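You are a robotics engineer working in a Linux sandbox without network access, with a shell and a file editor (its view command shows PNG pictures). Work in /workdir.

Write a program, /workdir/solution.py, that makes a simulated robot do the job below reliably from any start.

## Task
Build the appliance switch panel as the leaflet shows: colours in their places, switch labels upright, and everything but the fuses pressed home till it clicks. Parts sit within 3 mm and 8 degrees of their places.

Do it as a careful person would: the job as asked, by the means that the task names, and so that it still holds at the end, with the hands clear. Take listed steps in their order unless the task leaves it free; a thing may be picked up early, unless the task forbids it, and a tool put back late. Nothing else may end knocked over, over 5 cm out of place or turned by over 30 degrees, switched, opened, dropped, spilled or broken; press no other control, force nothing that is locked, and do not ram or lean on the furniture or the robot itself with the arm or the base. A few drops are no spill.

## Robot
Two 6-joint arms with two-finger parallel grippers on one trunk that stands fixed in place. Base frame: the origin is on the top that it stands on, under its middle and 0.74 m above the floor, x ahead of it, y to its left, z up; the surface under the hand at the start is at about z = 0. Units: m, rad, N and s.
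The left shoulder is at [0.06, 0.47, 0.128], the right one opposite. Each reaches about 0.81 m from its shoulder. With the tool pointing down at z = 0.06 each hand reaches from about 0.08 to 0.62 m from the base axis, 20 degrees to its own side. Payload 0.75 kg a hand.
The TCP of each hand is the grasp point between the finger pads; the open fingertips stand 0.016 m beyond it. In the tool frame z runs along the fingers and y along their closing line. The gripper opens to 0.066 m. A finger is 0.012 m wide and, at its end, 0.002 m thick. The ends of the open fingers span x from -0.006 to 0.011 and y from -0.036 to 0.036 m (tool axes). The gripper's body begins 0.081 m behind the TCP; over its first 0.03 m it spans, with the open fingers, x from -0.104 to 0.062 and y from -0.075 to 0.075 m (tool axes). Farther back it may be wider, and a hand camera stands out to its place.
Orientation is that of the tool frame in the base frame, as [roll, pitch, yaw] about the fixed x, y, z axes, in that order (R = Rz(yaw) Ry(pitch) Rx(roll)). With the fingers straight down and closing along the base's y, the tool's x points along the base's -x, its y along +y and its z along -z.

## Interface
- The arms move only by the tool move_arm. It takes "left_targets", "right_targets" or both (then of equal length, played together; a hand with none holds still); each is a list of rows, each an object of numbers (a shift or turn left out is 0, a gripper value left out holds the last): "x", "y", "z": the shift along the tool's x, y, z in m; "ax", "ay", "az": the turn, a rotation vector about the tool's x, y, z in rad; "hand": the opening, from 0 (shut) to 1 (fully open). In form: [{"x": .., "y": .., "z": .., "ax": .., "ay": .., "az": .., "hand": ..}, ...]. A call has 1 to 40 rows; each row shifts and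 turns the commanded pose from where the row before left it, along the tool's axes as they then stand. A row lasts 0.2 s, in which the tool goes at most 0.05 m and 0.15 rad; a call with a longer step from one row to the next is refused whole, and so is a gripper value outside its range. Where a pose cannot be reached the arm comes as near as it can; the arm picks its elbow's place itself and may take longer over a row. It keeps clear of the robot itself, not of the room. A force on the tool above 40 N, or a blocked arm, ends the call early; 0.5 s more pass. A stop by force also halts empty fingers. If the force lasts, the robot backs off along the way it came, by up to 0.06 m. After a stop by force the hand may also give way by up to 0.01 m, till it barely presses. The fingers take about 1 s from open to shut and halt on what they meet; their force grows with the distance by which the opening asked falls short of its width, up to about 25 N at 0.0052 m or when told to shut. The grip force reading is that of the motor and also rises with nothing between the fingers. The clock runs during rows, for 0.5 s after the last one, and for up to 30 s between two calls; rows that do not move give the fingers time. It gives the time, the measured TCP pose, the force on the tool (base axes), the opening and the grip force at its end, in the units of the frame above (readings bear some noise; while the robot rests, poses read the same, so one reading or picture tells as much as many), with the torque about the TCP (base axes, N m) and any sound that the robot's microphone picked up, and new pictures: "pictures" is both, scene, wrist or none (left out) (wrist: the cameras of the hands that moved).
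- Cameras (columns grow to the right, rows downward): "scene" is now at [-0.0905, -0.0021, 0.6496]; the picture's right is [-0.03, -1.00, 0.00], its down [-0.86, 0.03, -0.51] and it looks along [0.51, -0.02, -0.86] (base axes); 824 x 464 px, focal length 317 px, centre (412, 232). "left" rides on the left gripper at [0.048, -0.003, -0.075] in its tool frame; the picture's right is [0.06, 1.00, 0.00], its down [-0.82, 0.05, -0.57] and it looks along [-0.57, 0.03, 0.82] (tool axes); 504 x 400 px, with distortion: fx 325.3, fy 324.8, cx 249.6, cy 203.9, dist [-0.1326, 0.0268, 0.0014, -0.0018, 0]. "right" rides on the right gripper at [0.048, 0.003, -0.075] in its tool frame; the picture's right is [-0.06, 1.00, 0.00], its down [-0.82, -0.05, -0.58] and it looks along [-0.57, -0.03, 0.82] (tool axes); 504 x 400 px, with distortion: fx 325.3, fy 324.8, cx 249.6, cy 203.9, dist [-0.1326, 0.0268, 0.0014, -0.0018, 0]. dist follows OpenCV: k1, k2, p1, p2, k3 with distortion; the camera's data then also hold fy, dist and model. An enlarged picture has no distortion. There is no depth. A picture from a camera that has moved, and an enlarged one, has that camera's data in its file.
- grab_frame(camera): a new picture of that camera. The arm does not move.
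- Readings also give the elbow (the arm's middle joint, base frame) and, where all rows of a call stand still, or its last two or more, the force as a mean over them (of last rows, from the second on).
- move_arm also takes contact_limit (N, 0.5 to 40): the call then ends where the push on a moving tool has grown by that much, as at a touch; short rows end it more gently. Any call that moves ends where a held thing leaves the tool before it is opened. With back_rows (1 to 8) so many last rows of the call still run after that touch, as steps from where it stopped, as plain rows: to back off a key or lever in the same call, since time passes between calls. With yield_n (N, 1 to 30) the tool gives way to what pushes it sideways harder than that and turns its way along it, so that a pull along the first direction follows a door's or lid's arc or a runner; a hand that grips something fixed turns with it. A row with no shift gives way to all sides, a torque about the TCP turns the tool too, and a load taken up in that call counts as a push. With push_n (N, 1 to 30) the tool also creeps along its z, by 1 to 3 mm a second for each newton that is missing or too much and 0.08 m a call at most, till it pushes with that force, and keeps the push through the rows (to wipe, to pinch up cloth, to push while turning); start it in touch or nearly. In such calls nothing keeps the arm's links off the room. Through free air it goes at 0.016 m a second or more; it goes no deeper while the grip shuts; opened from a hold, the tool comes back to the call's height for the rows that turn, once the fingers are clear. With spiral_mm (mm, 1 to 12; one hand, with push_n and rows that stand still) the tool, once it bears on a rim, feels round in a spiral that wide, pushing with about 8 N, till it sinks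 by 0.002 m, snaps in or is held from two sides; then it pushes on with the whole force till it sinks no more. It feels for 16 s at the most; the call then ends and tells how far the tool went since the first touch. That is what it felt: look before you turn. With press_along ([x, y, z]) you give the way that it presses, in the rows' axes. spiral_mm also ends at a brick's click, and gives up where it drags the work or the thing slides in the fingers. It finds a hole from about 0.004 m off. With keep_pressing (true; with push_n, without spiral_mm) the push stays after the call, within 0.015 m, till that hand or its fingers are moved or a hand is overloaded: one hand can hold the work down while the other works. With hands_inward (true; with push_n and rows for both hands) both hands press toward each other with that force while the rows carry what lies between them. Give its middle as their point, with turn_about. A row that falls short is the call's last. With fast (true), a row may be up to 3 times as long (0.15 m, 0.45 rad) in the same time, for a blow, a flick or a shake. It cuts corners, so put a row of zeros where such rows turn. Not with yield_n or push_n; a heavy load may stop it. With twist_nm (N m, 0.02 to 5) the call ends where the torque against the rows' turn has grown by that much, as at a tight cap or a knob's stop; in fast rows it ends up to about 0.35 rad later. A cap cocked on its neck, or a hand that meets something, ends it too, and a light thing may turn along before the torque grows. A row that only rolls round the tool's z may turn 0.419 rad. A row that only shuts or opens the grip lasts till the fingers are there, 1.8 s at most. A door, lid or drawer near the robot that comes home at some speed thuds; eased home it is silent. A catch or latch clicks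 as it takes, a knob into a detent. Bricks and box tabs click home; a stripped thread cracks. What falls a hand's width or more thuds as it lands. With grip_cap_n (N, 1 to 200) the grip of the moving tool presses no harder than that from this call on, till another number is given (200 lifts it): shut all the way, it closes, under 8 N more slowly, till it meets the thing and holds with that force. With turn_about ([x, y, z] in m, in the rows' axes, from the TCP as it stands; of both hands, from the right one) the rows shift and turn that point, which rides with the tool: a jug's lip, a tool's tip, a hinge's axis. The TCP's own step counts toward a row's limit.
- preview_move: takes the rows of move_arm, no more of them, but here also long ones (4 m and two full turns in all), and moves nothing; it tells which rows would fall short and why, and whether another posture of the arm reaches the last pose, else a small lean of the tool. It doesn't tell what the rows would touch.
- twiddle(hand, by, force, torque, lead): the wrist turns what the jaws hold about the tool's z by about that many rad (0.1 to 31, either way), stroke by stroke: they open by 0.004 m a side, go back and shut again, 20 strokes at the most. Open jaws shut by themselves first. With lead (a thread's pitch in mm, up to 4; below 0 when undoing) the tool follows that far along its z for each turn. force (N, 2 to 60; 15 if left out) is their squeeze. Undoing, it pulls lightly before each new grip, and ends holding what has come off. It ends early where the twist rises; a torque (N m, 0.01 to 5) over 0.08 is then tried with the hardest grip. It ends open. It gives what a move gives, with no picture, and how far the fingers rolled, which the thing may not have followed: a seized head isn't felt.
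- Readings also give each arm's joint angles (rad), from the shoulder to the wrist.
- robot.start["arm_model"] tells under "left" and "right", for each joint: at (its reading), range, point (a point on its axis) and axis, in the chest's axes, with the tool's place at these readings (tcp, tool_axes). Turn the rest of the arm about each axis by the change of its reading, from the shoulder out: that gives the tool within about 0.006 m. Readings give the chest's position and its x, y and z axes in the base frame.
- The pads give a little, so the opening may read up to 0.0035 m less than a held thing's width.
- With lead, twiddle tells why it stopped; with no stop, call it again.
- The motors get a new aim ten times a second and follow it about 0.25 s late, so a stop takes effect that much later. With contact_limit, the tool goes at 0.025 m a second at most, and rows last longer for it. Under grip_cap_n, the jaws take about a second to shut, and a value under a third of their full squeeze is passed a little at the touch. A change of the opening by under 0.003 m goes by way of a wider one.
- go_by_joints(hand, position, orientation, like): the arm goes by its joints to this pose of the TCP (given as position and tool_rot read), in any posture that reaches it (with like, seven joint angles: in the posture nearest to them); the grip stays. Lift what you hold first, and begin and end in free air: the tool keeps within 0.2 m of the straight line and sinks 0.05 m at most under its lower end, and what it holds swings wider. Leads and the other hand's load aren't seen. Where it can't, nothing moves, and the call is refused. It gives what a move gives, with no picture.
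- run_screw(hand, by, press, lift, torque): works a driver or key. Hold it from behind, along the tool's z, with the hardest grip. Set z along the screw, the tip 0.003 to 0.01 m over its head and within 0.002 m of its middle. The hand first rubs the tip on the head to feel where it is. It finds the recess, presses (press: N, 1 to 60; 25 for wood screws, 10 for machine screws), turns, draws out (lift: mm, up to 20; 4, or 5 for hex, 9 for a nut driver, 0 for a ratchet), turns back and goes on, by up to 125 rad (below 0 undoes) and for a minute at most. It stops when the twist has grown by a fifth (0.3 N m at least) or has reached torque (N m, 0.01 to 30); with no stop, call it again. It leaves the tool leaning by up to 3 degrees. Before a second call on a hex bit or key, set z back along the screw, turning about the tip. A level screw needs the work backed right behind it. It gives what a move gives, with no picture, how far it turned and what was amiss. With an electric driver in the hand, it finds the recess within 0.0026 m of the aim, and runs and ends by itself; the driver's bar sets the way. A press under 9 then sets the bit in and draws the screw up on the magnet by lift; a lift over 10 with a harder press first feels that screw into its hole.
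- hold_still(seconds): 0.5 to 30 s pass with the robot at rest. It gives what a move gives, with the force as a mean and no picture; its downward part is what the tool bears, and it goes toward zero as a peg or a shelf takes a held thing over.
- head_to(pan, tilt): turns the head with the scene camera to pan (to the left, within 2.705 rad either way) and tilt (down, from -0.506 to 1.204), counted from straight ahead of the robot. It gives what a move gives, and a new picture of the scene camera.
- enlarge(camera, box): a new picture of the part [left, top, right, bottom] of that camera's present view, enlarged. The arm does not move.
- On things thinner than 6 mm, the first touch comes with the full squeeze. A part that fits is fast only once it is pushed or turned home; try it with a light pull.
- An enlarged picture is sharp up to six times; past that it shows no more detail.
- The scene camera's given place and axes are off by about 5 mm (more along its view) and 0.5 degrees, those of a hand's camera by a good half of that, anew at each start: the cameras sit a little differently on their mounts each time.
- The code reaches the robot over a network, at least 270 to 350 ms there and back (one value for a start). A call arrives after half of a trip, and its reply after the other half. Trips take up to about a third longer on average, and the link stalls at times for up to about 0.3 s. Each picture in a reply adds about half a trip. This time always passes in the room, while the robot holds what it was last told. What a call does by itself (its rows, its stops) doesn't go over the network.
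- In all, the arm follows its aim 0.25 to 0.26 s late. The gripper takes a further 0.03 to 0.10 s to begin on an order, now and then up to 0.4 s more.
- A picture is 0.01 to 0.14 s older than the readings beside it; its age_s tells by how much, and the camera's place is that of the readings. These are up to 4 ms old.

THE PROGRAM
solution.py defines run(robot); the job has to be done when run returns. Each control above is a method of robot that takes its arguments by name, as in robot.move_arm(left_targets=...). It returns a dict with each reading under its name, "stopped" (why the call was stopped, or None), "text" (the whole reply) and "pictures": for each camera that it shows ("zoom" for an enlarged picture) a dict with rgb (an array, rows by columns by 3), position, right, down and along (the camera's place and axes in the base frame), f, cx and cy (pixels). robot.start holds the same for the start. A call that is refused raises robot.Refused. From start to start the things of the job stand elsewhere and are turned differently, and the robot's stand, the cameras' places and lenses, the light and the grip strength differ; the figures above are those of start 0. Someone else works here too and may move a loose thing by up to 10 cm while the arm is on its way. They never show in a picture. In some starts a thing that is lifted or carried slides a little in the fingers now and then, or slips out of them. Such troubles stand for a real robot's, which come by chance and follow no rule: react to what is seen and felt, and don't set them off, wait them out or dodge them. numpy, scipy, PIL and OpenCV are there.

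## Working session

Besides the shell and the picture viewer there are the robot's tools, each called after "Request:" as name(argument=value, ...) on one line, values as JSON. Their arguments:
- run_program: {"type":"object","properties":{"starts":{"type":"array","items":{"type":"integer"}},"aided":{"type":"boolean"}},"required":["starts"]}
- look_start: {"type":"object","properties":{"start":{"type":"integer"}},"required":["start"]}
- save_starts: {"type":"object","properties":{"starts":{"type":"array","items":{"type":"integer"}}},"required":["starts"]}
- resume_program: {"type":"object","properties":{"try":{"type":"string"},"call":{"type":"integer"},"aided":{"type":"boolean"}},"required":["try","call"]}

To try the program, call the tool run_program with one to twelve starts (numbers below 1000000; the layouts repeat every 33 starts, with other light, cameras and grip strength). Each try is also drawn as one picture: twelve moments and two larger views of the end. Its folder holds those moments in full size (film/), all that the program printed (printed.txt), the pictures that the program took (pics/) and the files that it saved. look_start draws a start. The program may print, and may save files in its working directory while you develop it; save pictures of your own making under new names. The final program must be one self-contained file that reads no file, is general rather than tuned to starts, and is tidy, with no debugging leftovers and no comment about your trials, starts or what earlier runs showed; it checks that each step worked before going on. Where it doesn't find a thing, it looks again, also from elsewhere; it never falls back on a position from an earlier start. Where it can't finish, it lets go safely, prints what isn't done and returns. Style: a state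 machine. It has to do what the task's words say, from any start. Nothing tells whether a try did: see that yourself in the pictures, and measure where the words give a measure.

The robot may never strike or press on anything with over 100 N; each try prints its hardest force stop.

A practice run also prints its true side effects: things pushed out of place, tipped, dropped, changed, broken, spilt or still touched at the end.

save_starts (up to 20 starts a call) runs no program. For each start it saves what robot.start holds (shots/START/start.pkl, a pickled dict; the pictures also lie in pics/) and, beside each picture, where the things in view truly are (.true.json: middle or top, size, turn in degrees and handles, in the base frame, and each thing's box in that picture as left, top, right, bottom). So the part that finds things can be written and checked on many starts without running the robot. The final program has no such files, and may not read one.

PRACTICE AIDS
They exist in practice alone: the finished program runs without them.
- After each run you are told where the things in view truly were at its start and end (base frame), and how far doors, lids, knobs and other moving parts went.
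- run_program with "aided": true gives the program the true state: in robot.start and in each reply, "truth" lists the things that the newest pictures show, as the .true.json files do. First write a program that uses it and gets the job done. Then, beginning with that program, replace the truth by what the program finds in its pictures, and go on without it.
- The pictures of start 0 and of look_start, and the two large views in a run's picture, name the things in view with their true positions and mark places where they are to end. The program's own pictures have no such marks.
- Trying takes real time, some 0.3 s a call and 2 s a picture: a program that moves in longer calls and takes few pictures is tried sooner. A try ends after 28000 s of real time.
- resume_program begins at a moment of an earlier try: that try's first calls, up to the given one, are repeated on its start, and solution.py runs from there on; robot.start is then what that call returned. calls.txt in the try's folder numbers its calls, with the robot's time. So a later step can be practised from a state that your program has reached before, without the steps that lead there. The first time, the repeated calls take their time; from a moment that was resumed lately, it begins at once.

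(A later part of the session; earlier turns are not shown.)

```bash
cd /workdir && cat src/j_job.py
```

```text
# ---------------------------------------------------------------- the job

MOST_TRIES = 12
DITHER = np.array([(0, 0), (0, 0), (0.8, 0), (-0.8, 0), (0, 0.8), (0, -0.8), (0.7, 0.7), (-0.7, -0.7)]) * MM


def slot_miss(kind, slot, frame):
    """How far a part's worst corner lies beside its place in the slot, and how far above it its ends lie."""
    local = inverse(slot) @ frame
    ends = np.outer((-0.45, 0.45), (EY if kind.long else EX) * kind.size) * bool(kind.period)
    off = carry(local, ends) - ends
    return np.linalg.norm(off[:, :2], axis=1).max(), off[:, 2].max()


def press_frame(step, panel, rot):
    """The tool frame, turned by rot, at which the lowest corners of the fingertips meet a part that is home."""
    corner = TIP - EX * np.clip(rot[2, 0] * 30, -5, 5) * MM
    return pose(carry(panel @ step.slot, EZ * step.kind.ledge[0] * MM) - rot @ corner, rot)


class Job:
    """The state machine: each state is a method that returns the next state."""

    def __init__(self, robot):
        self.station = Station(robot)
        self.link, self.planner = self.station.link, Planner(self.station)
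        self.stages, self.built, self.tries = leaflet_stages(), [], Counter()
        self.searched = 0
        self.move = self.held = self.panel = self.goal = None
        self.entries = self.presses = self.since = self.audited = 0

    def run(self):
        state = self.calibrate
        while state:
            state = state()

    def pending(self):
        return [step for stage in self.stages for step in stage if step not in self.built]

    def wanted(self):
        return Counter((step.kind, step.colour) for step in self.pending())

    def missing(self):
        return self.wanted() - Counter((part.kind, part.colour) for part in self.station.parts)

    # finding out what to do

    def calibrate(self):
        station = self.station
        for arm in station.arms:
            station.park(arm)
        if not any(station.find_housing(tilt) for tilt in (1.05, 0.95, 1.15)):
            print("The housing is nowhere to be seen.")
            return self.finish
        station.find_fixtures()
        for arm in station.arms:
            if not (station.calibrate(arm) or station.calibrate(arm)):
                print("The %s hand's camera shows too little to work by." % arm.side)
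                return self.finish
        station.find_fixtures()
        return self.survey

    def survey(self):
        if not self.pending():
            return self.finish
        self.station.survey(self.wanted())
        return self.search if self.missing() and not self.searched else self.plan

    def search(self):
        """Looks with the hands' cameras where the scene camera can't see, and failing that everywhere."""
        station = self.station
        x, y, _ = station.housing()[:3, 3]
        spots = [(x + 0.11, y + 0.05), (x + 0.11, y - 0.05)]
        if self.searched:
            spots += list(product(np.arange(0.08, 0.7, 0.14), np.arange(-0.6, 0.55, 0.16)))
        self.searched += 1
        for spot in spots:
            way = self.planner.lookout(np.array([*spot, 0.0]))
            if way and self.missing():
                view = station.travel(*way, hand=OPEN, still=1, picture=True)
                station.hand_survey(way[0], view, self.wanted())
        return self.plan

    def plan(self):
        stage = next(steps for steps in ([step for step in stage if step not in self.built] for stage in self.stages) if steps)
        for step in sorted((step for step in stage if self.tries[step] < MOST_TRIES), key=lambda step: self.tries[step]):
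            parts = [part for part in self.station.parts if part.kind is step.kind and part.colour in (step.colour, None)]
            moves = [move for move in (self.planner.plan(part, step) for part in parts) if move]
            if moves:
                self.tries[step] += 1
                self.move = min(moves, key=lambda move: move.cost + 5 * (move.part.colour is None))
                return self.approach
        return self.search if self.searched < 3 else self.finish

    # taking a part

    def approach(self):
        """Hovers over the part, twice, and sees where it really stands."""
        station, move = self.station, self.move
        arm, part = move.arm, move.part
        top = carry(move.frame, part.kind.corners)[:, 2].max()
        over = top - carry(move.frame @ move.grip.tool, TIP)[2]
        if not arm.can_follow(station.route(arm, move.frame @ move.grip.tool)):
            self.planner.refuse(arm, move.frame @ move.grip.tool)
            return self.plan
        for rise, reach in ((over + 30 * MM, 18 * MM), (over + 5 * MM, 4 * MM)):
            tool = move.frame @ move.grip.tool
            goal, options = raised(arm, tool, tool[2, 3] + rise), dict(hand=move.opening, still=1, picture=True)
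            view = station.travel(arm, goal, **options) if reach > 5 * MM else arm.go(goal, 0.015, **options)
            others = [(other.kind.shape, other.frame) for other in station.parts if other is not part]
            seen = station.finder(view, [arm.jaws(), *others]).fit(
                part.kind, part.colour, [move.frame], reach, 3 * MM, 0.7 * DEG)
            if seen.score < GOOD - 0.1:
                station.parts.remove(part)
                self.searched = 0
                return self.survey
            moved, move.frame = norm(seen.middle() - carry(move.frame, part.kind.centre)), seen.frame
            if moved > 8 * MM or seen.colour not in (part.colour, None):
                part.frame, part.colour = seen.frame, seen.colour
                return self.plan
        return self.grasp

    def grasp(self):
        move = self.move
        arm, tool = move.arm, move.frame @ move.grip.tool
        for _ in range(3):
            arm.go(tool, 0.008, free=False)
            miss = norm(carry(arm.tool(), TIP) - carry(tool, TIP))
            if miss < 1 * MM or arm.short:
                break
        if miss > 3 * MM or arm.short:
            self.planner.refuse(arm, tool, 3.0)
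            return self.withdraw
        arm.send([], hand=0, still=1)
        self.station.parts.remove(move.part)
        if not -3.5 * MM < arm.opening() - move.grip.width < 2 * MM:
            return self.withdraw
        self.held, self.entries = inverse(move.grip.tool), 0
        view = arm.go(raised(arm, arm.tool(), tool[2, 3] + 35 * MM), 0.012, still=1, picture=True)
        if not self.see_held(view, 12):
            return self.withdraw
        return self.align if move.step else self.set_down

    def see_held(self, view, reach=6):
        """Sees how the part sits in the fingers now; tells whether it is still there."""
        arm, shape = self.move.arm, self.move.part.kind.shape
        tool, blockers = arm.tool(), [(*arm.jaws(), 0.8 * MM)]
        if arm.opening() < self.move.grip.width - 5 * MM:
            return False
        trust = belief((2 * MM, 1 * MM, 2 * MM), (1 * DEG, 3 * DEG, 1 * DEG), tool[:3, :3])
        fit = search([view], shape, tool @ self.held, trust, reach, blockers, keep=1)
        if fit.share < 0.65:
            pivots = [tool @ pose(TIP * 0.8, turn(EY * angle * DEG)) @ pose(-TIP * 0.8) for angle in range(-24, 25, 6)]
            loose = belief((8 * MM, 1 * MM, 8 * MM), (1.5 * DEG, 20 * DEG, 1.5 * DEG), tool[:3, :3])
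            wide = search([view], shape, tool @ self.held, loose, 30, blockers, depths=(-5 * MM, 0, 5 * MM),
                          starts=[pivot @ self.held for pivot in pivots], keep=4)
            fit = wide if wide.share > fit.share + 0.08 else fit
        if fit.share > 0.4:
            self.held = inverse(tool) @ fit.frame
        return True

    def withdraw(self):
        """Opens the hand where it is and takes it straight up."""
        arm = self.move.arm
        arm.send([], hand=min(self.move.grip.width + 8 * MM, OPEN), still=1)
        arm.go(raised(arm, arm.tool(), arm.tool()[2, 3] + 40 * MM), 0.012)
        self.searched = 0
        return self.survey

    def set_down(self):
        """Stands the part on the bench, for another grip or the other hand."""
        station, move = self.station, self.move
        arm, kind = move.arm, move.part.kind
        view = station.travel(arm, shifted(move.goal, EZ * 15 * MM) @ inverse(self.held), 0.03, still=1, picture=True)
        if not self.see_held(view):
            return self.withdraw
        arm.go(shifted(move.goal, EZ * 4 * MM) @ inverse(self.held), 0.008)
        arm.go(shifted(move.goal, -EZ * 1.5 * MM) @ inverse(self.held), 0.003, free=False, still=1)
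        station.parts.append(Part(kind, move.part.colour, move.goal))
        return self.withdraw

    # putting it in

    def measure(self, view):
        """Sees the held part and the panel; returns the part's frame, or None if the part is gone."""
        if not self.see_held(view):
            return None
        arm = self.move.arm
        panel = self.station.see_panel(arm, view, [(self.move.part.kind.shape, arm.tool() @ self.held)])
        self.panel = self.station.housing() if panel is None else panel
        return arm.tool() @ self.held

    def over_slot(self, rise):
        """The tool frame that holds the part this far above home."""
        return shifted(self.panel @ self.goal, (*DITHER[self.entries], rise)) @ inverse(self.held)

    def align(self):
        """Comes down over the slot in steps, looking each time, till the part is in line with it."""
        station, move = self.station, self.move
        arm, kind = move.arm, move.part.kind
        if not self.entries:
            self.panel = station.housing()
            self.goal = inverse(self.panel) @ shifted(move.goal, -EZ * LET_GO)
        for count, rise in enumerate((10, 6, 3, 3, 3, 3) if self.entries else (22, 10, 5, 3, 3, 3, 3)):
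            tool = self.over_slot((kind.entry + rise) * MM)
            first = not count and not self.entries
            view = (station.travel(arm, tool, 0.03, still=1, picture=True) if first
                    else arm.go(tool, 0.006, free=bool(count), still=1, picture=True))
            frame = self.measure(view)
            if frame is None:
                return self.withdraw
            beside, _ = slot_miss(kind, shifted(self.panel @ self.goal, (*DITHER[self.entries], 0)), frame)
            if rise <= 5 and beside < 0.5 * MM + 0.1 * MM * count * (rise <= 3):
                break
        self.since = len(self.link.sounds)
        return self.insert

    def insert(self):
        """Lowers the part into its slot, and comes up again if it hangs on an edge."""
        move = self.move
        arm, kind = move.arm, move.part.kind
        first = kind.entry * MM - 5 * MM
        for rise in np.linspace(first, LET_GO, math.ceil((first - LET_GO) / (8 * MM)) + 1):
            tool = self.over_slot(rise)
            view = arm.go(tool, 0.004, free=False, still=1, picture=True)
            behind = arm.tool()[2, 3] - tool[2, 3]
            frame = self.measure(view)
            if frame is None:
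                return self.withdraw
            beside, above = slot_miss(kind, self.panel @ self.goal, frame)
            if arm.short or (behind + above - rise) / 2 > 2.3 * MM or above - rise > 4 * MM:
                self.entries += 1
                return self.align if self.entries < len(DITHER) else self.put_aside
        self.presses = 0
        return self.release

    def put_aside(self):
        """Gives up this grip: finds a spot on the bench from which to take the part anew."""
        move = self.move
        self.planner.refuse(move.arm, move.goal @ move.grip.tool, 3.0)
        move.goal = self.planner.aside(move)
        return self.withdraw if move.goal is None else self.set_down

    def release(self):
        """Lets go just above home, with the fingertips left over the part's ledge."""
        arm, step = self.move.arm, self.move.step
        if step.kind.ledge is None:
            arm.send([], hand=self.move.grip.width + 8 * MM, still=1)
            return self.inspect
        opening = step.kind.ledge[1] * MM
        if opening > self.move.grip.width:
            arm.send([], hand=opening, still=1)
        else:
            arm.send([], hand=self.move.grip.width + 6 * MM, still=1)
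            tool, ledge = arm.tool(), press_frame(step, self.panel, arm.tool()[:3, :3])
            arm.go(shifted(tool, EZ * (ledge[2, 3] + 9 * MM - tool[2, 3])), 0.006, free=False)
            arm.go(shifted(ledge, EZ * 7 * MM), 0.01, hand=opening, still=4)
        return self.press

    def push_home(self, arm, step, most):
        """With the fingertips over the ledge: bears down, ever harder, till it clicks or the push is most newtons."""
        ledge, since = press_frame(step, self.panel, arm.tool()[:3, :3]), len(self.link.sounds)
        arm.go(shifted(ledge, EZ * 1 * MM), 0.003, free=False, still=1)
        rest, push = arm.aim, 0.0
        for _ in range(12):
            height = carry(arm.tool(), TIP)[2]
            if self.link.clicked(since) or arm.short or push > most or height < carry(ledge, TIP)[2] - 3 * MM:
                break
            give = arm.bear(-3 * EZ, still=1)
            push = max(push + 3 - (height - carry(arm.tool(), TIP)[2]) / give, 0)
        if not arm.short:
            arm.send([rest])
        if step.kind in (SWITCH, BARREL):
            arm.send([], hand=arm.opening() + 6 * MM)
        arm.go(shifted(arm.tool(), EZ * 8 * MM), 0.004, free=False)

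    def press(self):
        if not self.link.clicked(self.since):
            self.push_home(self.move.arm, self.move.step, 18)
        self.presses += 1
        return self.inspect

    def inspect(self):
        """Looks whether the part is home."""
        station, arm, step = self.station, self.move.arm, self.move.step
        kind, tool = step.kind, arm.tool()
        arm.go(raised(arm, tool, tool[2, 3] + 22 * MM), 0.008, free=False)
        view = arm.send([], hand=OPEN, picture=True)
        panel = station.see_panel(arm, view, [(kind.shape, self.panel @ self.goal)])
        self.panel = station.housing() if panel is None else panel
        home = self.panel @ self.goal
        blockers = [(*arm.jaws(), 0.8 * MM), (station.panel, self.panel, -0.5 * MM)]
        fit = search([view], kind.shape, home, belief((1.5 * MM, 1.5 * MM, 4 * MM), 2 * DEG), 10, blockers)
        beside, above = slot_miss(kind, home, fit.frame)
        there = fit.share > 0.5 and beside < 2.5 * MM and above < 2.5 * MM
        if there and (kind.ledge is None or self.link.clicked(self.since)) or self.presses >= 4 and there:
            self.built.append(step)
            station.panel.join(kind.shape, self.goal)
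            return self.audit
        if kind.ledge and self.presses < 4 and fit.share > 0.5:
            ledge = press_frame(step, self.panel, tool[:3, :3])
            arm.go(raised(arm, ledge, ledge[2, 3] + 24 * MM), 0.01, hand=kind.ledge[1] * MM + 4 * MM * (kind in (SWITCH, BARREL)), still=4)
            arm.go(shifted(ledge, EZ * 6 * MM), 0.006, free=False)
            arm.send([], hand=kind.ledge[1] * MM, still=1)
            return self.press
        return self.withdraw

    def audit(self):
        return self.survey

    def finish(self):
        for arm in self.station.arms:
            self.station.park(arm)
        for step in self.pending():
            print("Not done: the %s." % step)
        if not self.pending():
            print("The panel is built.")


def run(robot):
    Job(robot).run()
```

```bash
cd /workdir && cat src/i_plan.py src/e_kinds.py
```

```text
# ---------------------------------------------------------------- choosing arm and grip

TILTS = np.arange(-30, 41, 5) * DEG
RISE = 45 * MM
LET_GO = 2 * MM
RELAY_COST = 3.0


@dataclass(eq=False)
class Grip:
    """A way to hold a part: the tool's frame in the part's, the width there and what speaks against it."""

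    tool: np.ndarray
    width: float
    cost: float


@dataclass(eq=False)
class Move:
    """One lift of a part from its frame to a goal, which is a step's slot or else a spot on the bench."""

    arm: Arm
    part: Part
    grip: Grip
    frame: np.ndarray
    opening: float
    goal: np.ndarray
    step: Step
    cost: float


def grips(kind):
    """The grips from above; round parts are turned by their twins."""
    found = []
    for side, width in enumerate(kind.widths):
        yaws = () if width is None else (90, -90) if kind.period > math.pi else (90,)
        for yaw, tilt, shift in product(yaws, TILTS, (0, -22, 22, -44, 44) if kind.long else (0,)):
            rot = tool_rot((yaw - 90 * side) * DEG, tilt)
            depth = (kind.hold - kind.floor - 5 * abs(math.sin(tilt))) / math.cos(tilt)
            tool = pose((EZ * kind.hold + EY * shift) * MM - rot @ (TIP - EZ * depth * MM), rot)
            found.append(Grip(tool, width * MM, ((tilt / DEG - 5) / 24) ** 2 + (shift / 45) ** 2))
    return found


def strain(arm, tool):
    """What speaks against a tool frame for this arm: being stretched out or folded up."""
    joints = joints_for(arm, tool)
    if joints is None or joints_for(arm, shifted(tool, EZ * RISE)) is None:
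        return math.inf
    return (max(0, 1.0 - joints[2]) / 0.4) ** 2 + (max(0, joints[2] - 2.5) / 0.4) ** 2 + 0.05 * joints[5] ** 2


def pose_costs(arm, tools, openings, things):
    """For each tool frame its cost with the best of the openings, and that opening."""
    costs = np.array([strain(arm, tool) for tool in tools])
    chosen, able = np.zeros(len(tools)), np.flatnonzero(np.isfinite(costs))
    if len(able):
        tightness = []
        for rank, opening in enumerate(openings):
            fingers, body = hand_room(np.array(tools)[able], opening, things, (0, RISE / 2))
            tight = 0.5 * rank + (np.maximum(0, 6 * MM - fingers) / (3 * MM)) ** 2 + ((30 * MM - body) / (15 * MM)) ** 2
            tightness.append(np.where((fingers > 1.5 * MM) & (body > 6 * MM), tight, math.inf))
        costs[able] += np.min(tightness, axis=0)
        chosen[able] = np.array(openings)[np.argmin(tightness, axis=0)]
    return costs, chosen


class Planner:
    """Finds the cheapest way for a part into its slot, if need be by way of a spot on the bench."""

    def __init__(self, station):
        self.station, self.refused = station, []
        self.grips = {}

    def options(self, kind, frame, things, rooms):
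        """For each arm and grip at this frame of a part: the cost, the twin of the frame to use and the opening."""
        ways = self.grips.setdefault(kind, grips(kind))
        twins, table = np.array([frame @ twin for twin in kind.twins()]), {}
        for arm, width in product(self.station.arms, {grip.width for grip in ways}):
            alike = [grip for grip in ways if grip.width == width]
            tools = [twin @ grip.tool for grip in alike for twin in twins]
            costs, openings = pose_costs(arm, tools, [min(width + room, OPEN) for room in rooms], things)
            for side, tool, penalty in self.refused:
                if side == arm.side:
                    costs += penalty * (np.abs(np.array(tools) - tool)[:, :3] < (0.3, 0.3, 0.3, 0.02)).all((1, 2))
            for grip, row, opening in zip(alike, costs.reshape(len(alike), -1), openings.reshape(len(alike), -1)):
                if np.isfinite(row.min()):
                    table[arm, grip] = (row.min(), twins[row.argmin()], opening[row.argmin()])
        return table

    def refuse(self, arm, tool, penalty=math.inf):
        """Speaks against tool frames like this one from now on."""
        self.refused.append((arm.side, tool, min(penalty, 1e3)))

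    def bench_options(self, part, frame):
        return self.options(part.kind, frame, self.station.obstacles(part), (15 * MM, 8 * MM))

    def slot_options(self, step):
        frame = shifted(self.station.housing() @ step.slot, EZ * LET_GO)
        table = self.options(step.kind, frame, self.station.obstacles(), (4 * MM,))
        return {key: value for key, value in table.items() if key[1].width == step.kind.widths[0] * MM}

    def spots(self, part):
        """Free frames for the part on the bench between the arms."""
        grid = np.array([(x, y, 4 * MM) for x in np.arange(0.1, 0.56, 0.015) for y in np.arange(-0.36, 0.37, 0.015)])
        things = self.station.obstacles(part)
        room = np.min([shape.distance(carry(inverse(frame), grid), 0.09) for shape, frame in things], axis=0)
        far = np.max([np.linalg.norm((grid - arm.shoulder)[:, :2], axis=1) for arm in self.station.arms], axis=0)
        merit = np.where(room > min(part.kind.size[:2]) / 2 + 18 * MM, 2 * room - np.maximum(far, 0.55), -math.inf)
        outline = part.kind.corners[:, None] + np.linspace(0, 1, 9)[:, None] * (part.kind.corners * (0, -2, 0))[:, None]
        for _ in range(6):
            if np.isfinite(merit.max()):
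                x, y, _ = best = grid[merit.argmax()]
                merit[np.linalg.norm(grid - best, axis=1) < 0.07] = -math.inf
                frames = [flat_pose(x, y, 0, yaw) for yaw in part.kind.turns(30 * DEG)]
                yield from (frame for frame in frames if all(
                    shape.distance(carry(inverse(place) @ frame, outline.reshape(-1, 3)), 0.02).min() > 12 * MM
                    for shape, place in things))

    def plan(self, part, step):
        """The first move of the cheapest way, or None."""
        def best(sources, targets, goal_step=None, extra=0.0):
            moves = [Move(arm, part, grip, *sources[arm, grip][1:], targets[arm, grip][1], goal_step,
                          grip.cost + sources[arm, grip][0] + targets[arm, grip][0] + extra)
                     for arm, grip in sources if (arm, grip) in targets]
            return min(moves, key=lambda move: move.cost, default=None)

        here, there = self.bench_options(part, part.frame), self.slot_options(step)
        chosen = best(here, there, step)
        if not here or not there:
            return None
        least = sum(min(cost + key[1].cost for key, (cost, _, _) in table.items()) for table in (here, there))
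        for frame in self.spots(part):
            if chosen and chosen.cost < least + RELAY_COST + 0.7:
                break
            between = self.bench_options(part, frame)
            second = best(between, there)
            first = best(here, between, None, second.cost + RELAY_COST) if second else None
            if first and (chosen is None or first.cost < chosen.cost):
                chosen = first
        return chosen if chosen and chosen.cost < 1e3 else None

    def aside(self, move):
        """A frame on the bench where the part in the hand can be set down, or None."""
        for frame in self.spots(move.part):
            option = self.bench_options(move.part, frame).get((move.arm, move.grip))
            if option and option[0] < 2:
                return option[1]
        return None

    def lookout(self, spot):
        """An arm and a tool frame from which its camera sees a spot on the bench, or None."""
        station, ways = self.station, []
        around = carry(inverse(station.housing()), spot + np.array(list(product((-0.015, 0.02), (-0.04, 0.04), (0.005,)))))
        for arm, yaw, tilt in product(station.arms, np.arange(0, 360, 30) * DEG, (-25 * DEG, -10 * DEG, 10 * DEG, 30 * DEG)):
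            tool = viewpoint(arm, spot, yaw, tilt, 0.26, 20 * DEG)
            joints = joints_for(arm, tool)
            if joints is not None and tool[2, 3] > 0.1:
                eye = carry(inverse(station.housing()), (tool @ arm.mount)[:3, 3])
                cost = 5 * station.panel.hides(eye, around, 0).mean() + abs(tilt) + abs(joints[2] - 1.7) + 0.2 * abs(joints[5])
                ways.append((cost, arm, tool))
        for _, arm, tool in sorted(ways, key=lambda way: way[0]):
            if min(room[0] for room in hand_room(tool, OPEN, station.obstacles())) > 20 * MM:
                return arm, tool
        return None
# ---------------------------------------------------------------- the parts and the order of work

@dataclass(eq=False)
class Kind:
    """A kind of part and how it is handled. Lengths in mm; heights from the part's underside."""

    name: str
    shape: Shape
    period: float   # the turn about its axis after which it looks the same; 0 if it is round
    home: float     # the height of its underside over the deck when it is home
    entry: float    # how far above home it first meets the panel
    hold: float     # the height at which the fingers take it
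    floor: float    # the lowest that the fingertips may come beside it
    widths: tuple   # its widths there along x and y
    ledge: tuple    # the height at which it is pressed home, and the opening for that

    def __post_init__(self):
        self.corners = np.vstack(self.shape.corners)
        self.size = np.ptp(self.corners, axis=0)
        self.centre = EZ * self.size[2] / 2
        self.long = self.size[1] > 0.1

    def turns(self, step):
        """The yaws at which it looks different."""
        return np.arange(0, self.period - 1e-6, step) if self.period else np.zeros(1)

    def twins(self):
        """Turns about its axis that change nothing."""
        return [flat_pose(0, 0, 0, yaw) for yaw in np.arange(0, 2 * math.pi - 1e-6, self.period or 15 * DEG)]


YOKES = [Kind(name + " yoke", yoke_shape(name == "fuse"), 2 * math.pi, 0, 11, 5, 2, (46, None), (8, 38))
         for name in ("switch", "fuse")]
COVERS = [Kind(name + " cover", cover_shape(name == "fuse"), math.pi, 0.5, 17, 8, 4, (52, None), (13, 43))
          for name in ("switch", "fuse")]
SWITCH = Kind("switch", switch_shape(), 2 * math.pi, -14, 22, 32, 27, (32.2, 22.1), (24, 33.8))
BARREL = Kind("barrel", barrel_shape(), 0, -14, 22, 32, 27.5, (21, None), (24, 22.6))
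FUSE = Kind("fuse", fuse_shape(), 0, 1, 26, 33, 28, (10, None), None)
CAP = Kind("cap", cap_shape(), 0, 22, 19, 14, 9, (22, None), (20, 8))

CIRCUITS = ("orange", "blue", "green", "yellow")
RATINGS = ("brown", "black", "brown", "red")


@dataclass(eq=False)
class Step:
    """One part of the panel: its kind, its colour and its place on the deck in mm."""

    kind: Kind
    colour: str
    x: float
    y: float = 0.0

    def __post_init__(self):
        self.slot = pose(np.array([self.x, self.y, self.kind.home]) * MM)

    def __str__(self):
        place = "" if self.kind.long else " for place %d" % (SLOTS.index(self.y) + 1)
        return "%s %s%s" % (self.colour, self.kind.name, place)


def leaflet_stages():
    """The leaflet's stages in their order; within a stage the order is free."""
    def row(kind, colours, x):
        return [Step(kind, colour, x, y) for colour, y in zip(colours, SLOTS)]

    def pair(kinds, colour):
        return [Step(kind, colour, x) for kind, x in zip(kinds, (-ROW, ROW))]

    return [pair(YOKES, "grey"), row(SWITCH, CIRCUITS, -ROW), row(BARREL, CIRCUITS, ROW), pair(COVERS, "white"),
            row(FUSE, RATINGS, ROW), row(CAP, ["black"] * 4, ROW)]


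@dataclass(eq=False)
class Part:
    """A loose part where it was last seen."""

    kind: Kind
    colour: str
    frame: np.ndarray
    score: float = 0.0

    def middle(self):
        return carry(self.frame, self.kind.centre)
```

```bash
cd /workdir && cat src/a_geom.py src/b_kin.py src/g_robot.py
```

```text
import copy
import math
from collections import Counter
from dataclasses import dataclass
from itertools import product

import cv2
import numpy as np
from scipy.spatial import ConvexHull
from scipy.spatial.transform import Rotation

MM = 0.001
DEG = math.pi / 180
EX, EY, EZ = np.eye(3)


# ---------------------------------------------------------------- poses

def turn(vector):
    return cv2.Rodrigues(np.asarray(vector, float))[0]


def turn_vector(rot):
    return Rotation.from_matrix(rot).as_rotvec()


def pose(at=(0, 0, 0), rot=None):
    out = np.eye(4)
    out[:3, 3] = at
    if rot is not None:
        out[:3, :3] = rot
    return out


def flat_pose(x, y, z=0.0, yaw=0.0):
    return pose((x, y, z), turn(EZ * yaw))


def inverse(frame):
    return pose(-frame[:3, :3].T @ frame[:3, 3], frame[:3, :3].T)


def carry(frame, points):
    return np.asarray(points) @ frame[:3, :3].T + frame[:3, 3]


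def shifted(frame, by):
    return pose(frame[:3, 3] + by, frame[:3, :3])


def nudged(frame, step):
    """The frame shifted by step[:3] and turned about its origin by step[3:], in the outer axes."""
    return pose(frame[:3, 3] + step[:3], turn(step[3:]) @ frame[:3, :3])


def gap(start, end):
    """The step that nudges start onto end."""
    return np.r_[end[:3, 3] - start[:3, 3], turn_vector(end[:3, :3] @ start[:3, :3].T)]


def heading(frame):
    return math.atan2(frame[1, 0], frame[0, 0])


def lean(frame):
    return math.acos(np.clip(frame[2, 2], -1, 1))


def wrap(angle):
    return (angle + math.pi) % (2 * math.pi) - math.pi


def norm(vector):
    return float(np.linalg.norm(vector))


def unit(vectors):
    return vectors / (np.linalg.norm(vectors, axis=-1, keepdims=True) + 1e-12)


# ---------------------------------------------------------------- arm geometry

UPPER, CRANK, FORE, HAND = 0.300, 0.060, 0.300, 0.200
DOWN = np.diag([-1.0, 1.0, -1.0])


def tool_rot(yaw, tilt=0.0):
    """Fingers down with the camera looking toward yaw; tilt swings the fingertips that way."""
    return turn(EZ * yaw) @ turn(-EY * tilt) @ DOWN


def links(shoulder, joints):
    """The tool's frame, and a point and the axis of each of the six joints."""
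    frame, points, axes = pose(shoulder), [], []
    steps = ((0, 0, 0), (0, 0, 0), (CRANK, 0, UPPER), (0, 0, FORE), (0, 0, 0), (0, 0, 0))
    for step, axis, angle in zip(steps, (EZ, EY, EY, EZ, EY, EZ), joints):
        frame = frame @ pose(step, turn(axis * angle))
        points.append(frame[:3, 3])
        axes.append(frame[:3, :3] @ axis)
    return frame @ pose(EZ * HAND), np.array(points), np.array(axes)


def jacobian(shoulder, joints, point=None):
    tool, points, axes = links(shoulder, joints)
    point = tool[:3, 3] if point is None else point
    return np.vstack([np.cross(axes, point - points).T, axes.T])


def solve_joints(shoulder, tool, roll=0.0, stretch=False):
    """The elbow-up joints for a tool frame, the last one nearest to roll. Out of reach: None, or stretched to it."""
    wrist = tool[:3, 3] - HAND * tool[:3, 2] - shoulder
    upper, span = math.hypot(UPPER, CRANK), norm(wrist)
    if not stretch and not 0.02 < span < upper + FORE:
        return None
    span = min(max(span, 0.02), upper + FORE - 1e-6)
    waist = math.atan2(wrist[1], wrist[0])
    slope = math.atan2(math.hypot(*wrist[:2]), wrist[2])
    lift = slope - math.acos((upper ** 2 + span ** 2 - FORE ** 2) / (2 * upper * span)) - math.atan2(CRANK, UPPER)
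    fore = slope + math.acos((FORE ** 2 + span ** 2 - upper ** 2) / (2 * FORE * span))
    rest = (turn(EZ * waist) @ turn(EY * fore)).T @ tool[:3, :3]
    last = math.atan2(rest[2, 1], -rest[2, 0])
    return np.array([waist, lift, fore - lift, math.atan2(rest[1, 2], rest[0, 2]),
                     math.acos(np.clip(rest[2, 2], -1, 1)), roll + wrap(last - roll)])


# ---------------------------------------------------------------- the robot

SIDES = ("left", "right")
OPEN = 0.066
TIP = np.array([3.7, 0.0, 16.0]) * MM
STIFFNESS = np.array([170.0, 230.0, 430.0, 90.0, 135.0, 30.0])


def rod(start, end, width):
    """A drum of this width in mm round a line, as a shape and its frame."""
    way = unit(end - start)
    rot = turn(unit(np.cross(EZ, way)) * math.acos(np.clip(way[2], -1, 1)))
    return block_shape(width, -width / 2, norm(end - start) / MM + width / 2), pose(start, rot)


FOOT, COLUMN = block_shape(226, 0, 8), block_shape(152, 0, 200)
MAST = [(block_shape(104, 0, 45), np.eye(4)), (block_shape(76, 0, 95), np.eye(4)),
        rod(np.array([-0.002, 0, 0.1]), np.array([-0.09, 0, 0.5]), 40)]


def camera_frame(picture):
    u, _, vt = np.linalg.svd(np.column_stack([picture["right"], picture["down"], picture["along"]]))
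    return pose(picture["position"], u @ vt)


def weight_torques(shoulder, joints):
    """Roughly what the arm's own weight asks of each joint."""
    tool, points, axes = links(shoulder, joints)
    torques = np.zeros(6)
    for mass, at, count in ((0.8, points[1:3].mean(0), 2), (0.6, points[2:4].mean(0), 3), (0.2, points[4], 3),
                            (0.9, points[4] + 0.08 * tool[:3, 2], 6)):
        torques[:count] += (np.cross(at - points, -9.81 * mass * EZ) * axes).sum(1)[:count]
    return torques


def tool_heading(frame):
    """The yaw of tool_rot that closes the fingers along the same line."""
    return math.atan2(-frame[0, 1], frame[1, 1])


class Link:
    """The robot's controls with the newest readings, and the sounds heard, call by call."""

    def __init__(self, robot):
        self.robot, self.reading, self.sounds = robot, robot.start, []

    def call(self, control, **arguments):
        reply = getattr(self.robot, control)(**arguments)
        if "left_position" in reply:
            self.reading = reply
        if reply.get("heard"):
            self.sounds.append(str(reply["heard"]))
        return reply

    def heard(self, sound, since):
        return any(sound in sounds for sounds in self.sounds[since:])

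    def clicked(self, since):
        """Whether a catch has taken since that many sounds, with nothing coming loose afterwards."""
        catches = [sounds for sounds in self.sounds[since:] if "snap" in sounds or "pop" in sounds]
        return bool(catches) and "pop" not in catches[-1]


class Calibration:
    """A Kalman filter for what the readings leave out: joint offsets and flex, camera mounts, the housing's place."""

    ARMS = {"left": 0, "right": 18}
    HOUSING, SCENE = slice(36, 42), slice(42, 48)

    def __init__(self):
        arm = np.r_[np.full(6, 0.03), np.array([0.1, 1, 6, 6, 6, 0.1]) * MM, np.full(3, 5 * MM), np.full(3, 0.4 * DEG)]
        housing = (0.3, 0.3, 0.7 * MM, 0.02 * DEG, 0.02 * DEG, 3 * DEG)
        self.state = np.zeros(48)
        self.spread = np.diag(np.r_[arm, arm, housing, np.full(3, 6 * MM), np.full(3, 0.5 * DEG)] ** 2)
        self.state[38] = DECK * MM

    def bend(self, arm, joints, state=None):
        """How far the joints truly stand from these readings."""
        own = (self.state if state is None else state)[self.ARMS[arm.side]:]
        return own[:6] + own[6:12] * weight_torques(arm.shoulder, joints)

    def tool(self, arm, joints, state=None):
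        return links(arm.shoulder, joints + self.bend(arm, joints, state))[0]

    def mount(self, arm, state=None):
        return nudged(arm.mount, (self.state if state is None else state)[self.ARMS[arm.side]:][12:18])

    def housing(self, state=None):
        return nudged(np.eye(4), (self.state if state is None else state)[self.HOUSING])

    def scene(self, given, state=None):
        return given @ nudged(np.eye(4), (self.state if state is None else state)[self.SCENE])

    def expect(self, predict, floor):
        """The frame that predict makes of the state, its slopes by the state, and its information matrix."""
        frame = predict(self.state)
        slopes = np.column_stack([gap(frame, predict(self.state + step)) for step in np.eye(48) * 1e-5]) / 1e-5
        return frame, slopes, np.linalg.inv(slopes @ self.spread @ slopes.T + floor)

    def learn(self, frame, slopes, fit, floor):
        """Takes in a fit of the frame that was expected; returns how surprising it was."""
        noise = np.linalg.inv(fit.told + belief(0.1, 1.0)) + floor
        miss = gap(frame, fit.frame)
        weight = np.linalg.inv(slopes @ self.spread @ slopes.T + noise)
        surprise = float(miss @ weight @ miss)
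        weight = np.linalg.inv(slopes @ self.spread @ slopes.T + noise * max(1.0, surprise / 15))
        gain = self.spread @ slopes.T @ weight
        self.state = self.state + gain @ miss
        self.spread = self.spread - gain @ slopes @ self.spread
        return surprise


class Friction:
    """Learns how far each joint trails its aim: an offset, and a dead band to either side of it."""

    def __init__(self):
        self.offset = np.zeros(6)
        self.band = np.array([3.5, 17.0, 9.0, 3.5, 3.5, 4.5]) * MM
        self.spread = np.array([np.diag([4 * MM, 0.3 * band]) ** 2 for band in self.band])

    def lag(self, load, way):
        sag = np.array([0, -12 + 3.5 * load[1], 6, 0, 0, 0]) * MM
        return sag + self.offset - way * self.band

    def learn(self, miss, way, travel):
        for j in range(6):
            self.spread[j] += np.diag([0.7 * MM + min(0.03 * travel, 4 * MM), 0.03 * self.band[j]]) ** 2
            if way[j]:
                slopes = np.array([1.0, -way[j]])
                gain = self.spread[j] @ slopes / (slopes @ self.spread[j] @ slopes + (1.2 * MM) ** 2)
                self.offset[j] += gain[0] * miss[j]
                self.band[j] = max(self.band[j] + gain[1] * miss[j], 1 * MM)
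                self.spread[j] -= np.outer(gain, slopes @ self.spread[j])


class Arm:
    """One arm, moved by true tool frames: it allows for the calibration and for the joints' friction."""

    def __init__(self, link, calibration, side):
        self.link, self.calibration, self.side = link, calibration, side
        self.shoulder = np.array(link.reading["arm_model"][side]["point"][1]) + link.reading["chest position"]
        self.mount = inverse(self.read_frame()) @ camera_frame(link.reading["pictures"][side])
        self.friction = Friction()
        start = self.read_frame()
        self.aim = pose(start[:3, 3] + 5 * MM * EZ, tool_rot(tool_heading(start)))
        self.short = False

    def read(self, name):
        return self.link.reading[self.side + "_" + name]

    def read_frame(self):
        return pose(self.read("position"), Rotation.from_euler("xyz", self.read("tool_rot")).as_matrix())

    def joints(self):
        roll = self.read("joint angles")[6] * (-1 if self.side == "left" else 1)
        return solve_joints(self.shoulder, self.read_frame(), roll, stretch=True)

    def tool(self):
        return self.calibration.tool(self, self.joints())

    def opening(self):
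        return self.read("grip_width")

    def readings_for(self, tool, roll=0.0):
        joints = solve_joints(self.shoulder, tool, roll, stretch=True)
        return joints - self.calibration.bend(self, joints - self.calibration.bend(self, joints))

    def glide(self, start, end, pace, around=False):
        """Frames that ease from start to end: straight, or round the shoulder with the wrist's roll kept in range."""
        ends = [start, end]
        offsets = [frame[:3, 3] - self.shoulder for frame in ends]
        polar = np.array([(math.atan2(y, x), math.hypot(x, y), z) for x, y, z in offsets])
        yaws = [bearing + wrap(tool_heading(frame) - bearing) for frame, bearing in zip(ends, polar[:, 0])]
        if not around:
            yaws[1] = yaws[0] + wrap(yaws[1] - yaws[0])
        rests = [turn(-EZ * yaw) @ frame[:3, :3] for frame, yaw in zip(ends, yaws)]
        swing = turn_vector(rests[1] @ rests[0].T)
        length = norm(offsets[1] - offsets[0]) * (1.3 if around else 1.0)
        count = math.ceil(1.7 * max(length / pace, (abs(yaws[1] - yaws[0]) + norm(swing)) / 0.14)) + 1
        frames = []
        for share in np.arange(1, count + 1) / count:
            share -= 0.7 * math.sin(2 * math.pi * share) / (2 * math.pi)
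            bearing, radius, height = polar[0] + share * (polar[1] - polar[0])
            offset = np.array([radius * math.cos(bearing), radius * math.sin(bearing), height]) if around else (
                offsets[0] + share * (offsets[1] - offsets[0]))
            rot = turn(EZ * (yaws[0] + share * (yaws[1] - yaws[0]))) @ turn(swing * share) @ rests[0]
            frames.append(pose(self.shoulder + offset, rot))
        return frames

    def go(self, tool, pace=0.03, **options):
        return self.follow(self.glide(self.tool(), tool, pace), **options)

    def follow(self, frames, free=True, **options):
        """Moves through true tool frames; only in free air does the miss at the end tell about friction."""
        before = joints = anchor = self.joints()
        lag = joints - self.aim_joints()
        path = []
        for frame in frames:
            joints = self.readings_for(frame, joints[5])
            path.append(joints)
        way, aims = np.zeros(6), []
        for k, joints in enumerate(path):
            ahead = path[min(k + 2, len(path) - 1)] - anchor
            moving = np.abs(ahead) > 1 * MM
            way, anchor = np.where(moving, np.sign(ahead), way), np.where(moving, joints, anchor)
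            aim = joints - np.where(way, self.friction.lag(weight_torques(self.shoulder, joints), way), lag)
            aims.append(links(self.shoulder, aim)[0])
        view = self.send(aims, **options)
        if free and not self.short:
            self.friction.learn(self.joints() - path[-1], way, norm(path[-1] - before))
        return view

    def aim_joints(self):
        return solve_joints(self.shoulder, self.aim, self.joints()[5], stretch=True)

    def bear(self, force, **options):
        """Winds up the joints so that the fingertips push with this much more force; returns their give in m/N."""
        joints = self.aim_joints()
        slopes = jacobian(self.shoulder, joints, carry(self.aim, TIP))[:3]
        self.send([links(self.shoulder, joints + slopes.T @ force / STIFFNESS)[0]], **options)
        return float((slopes.T @ unit(force)) ** 2 @ (1 / STIFFNESS))

    def rows(self, aims, shift, angle):
        """Rows that lead through these aims in steps no longer than shift and angle, and the last aim."""
        rows, now = [], self.aim
        for aim in aims:
            step = gap(now, aim)
            count = math.ceil(max(norm(step[:3]) / shift, norm(step[3:]) / angle, 1e-9))
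            for _ in range(count):
                local = np.kron(np.eye(2), now[:3, :3].T) @ step / count
                rows.append(dict(zip(("x", "y", "z", "ax", "ay", "az"), map(float, local))))
                now = nudged(now, step / count)
        return rows, now

    def can_follow(self, frames):
        """Asks the robot whether it would keep clear of itself on the way through these frames."""
        stride = math.ceil(len(frames) / 30)
        aims = [links(self.shoulder, self.readings_for(frame))[0] for frame in frames[::-stride][::-1]]
        reply = self.link.call("preview_move", **{self.side + "_targets": self.rows(aims, 1.0, 3.0)[0]})
        return "robot's body" not in reply["text"]

    def send(self, aims, hand=None, still=0, picture=False, **options):
        """Plays these aims as rows, one after the other."""
        rows, self.aim = self.rows(aims, 0.049, 0.148)
        if hand is not None:
            rows = rows or [{}]
            rows[0]["hand"] = float(np.clip(hand / OPEN, 0, 1))
        rows += [{}] * still
        while rows:
            batch, rows = rows[:40], rows[40:]
            pictures = "wrist" if picture and not rows else "none"
            reply = self.link.call("move_arm", **{self.side + "_targets": batch}, pictures=pictures, **options)
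            self.short = bool(reply["stopped"]) or any("out of reach" in key for key in reply)
            if self.short:
                self.aim = self.read_frame()
                break
        if picture and self.side not in reply["pictures"]:
            reply = self.link.call("grab_frame", camera=self.side)
        return self.view(reply["pictures"][self.side]) if picture else None

    def view(self, picture):
        return View(picture, self.tool() @ self.calibration.mount(self))

    def jaws(self):
        """The fingers as something that hides edges."""
        return jaw_shape(self.opening()), self.tool()

    def foot(self):
        at = pose(self.shoulder * (1, 1, 0))
        return [(FOOT, at), (COLUMN, at)]

    def limbs(self):
        tool, points, _ = links(self.shoulder, self.joints())
        return [rod(points[1], points[2], 90), rod(points[2], points[4], 70), rod(points[4], tool[:3, 3], 150)]
```

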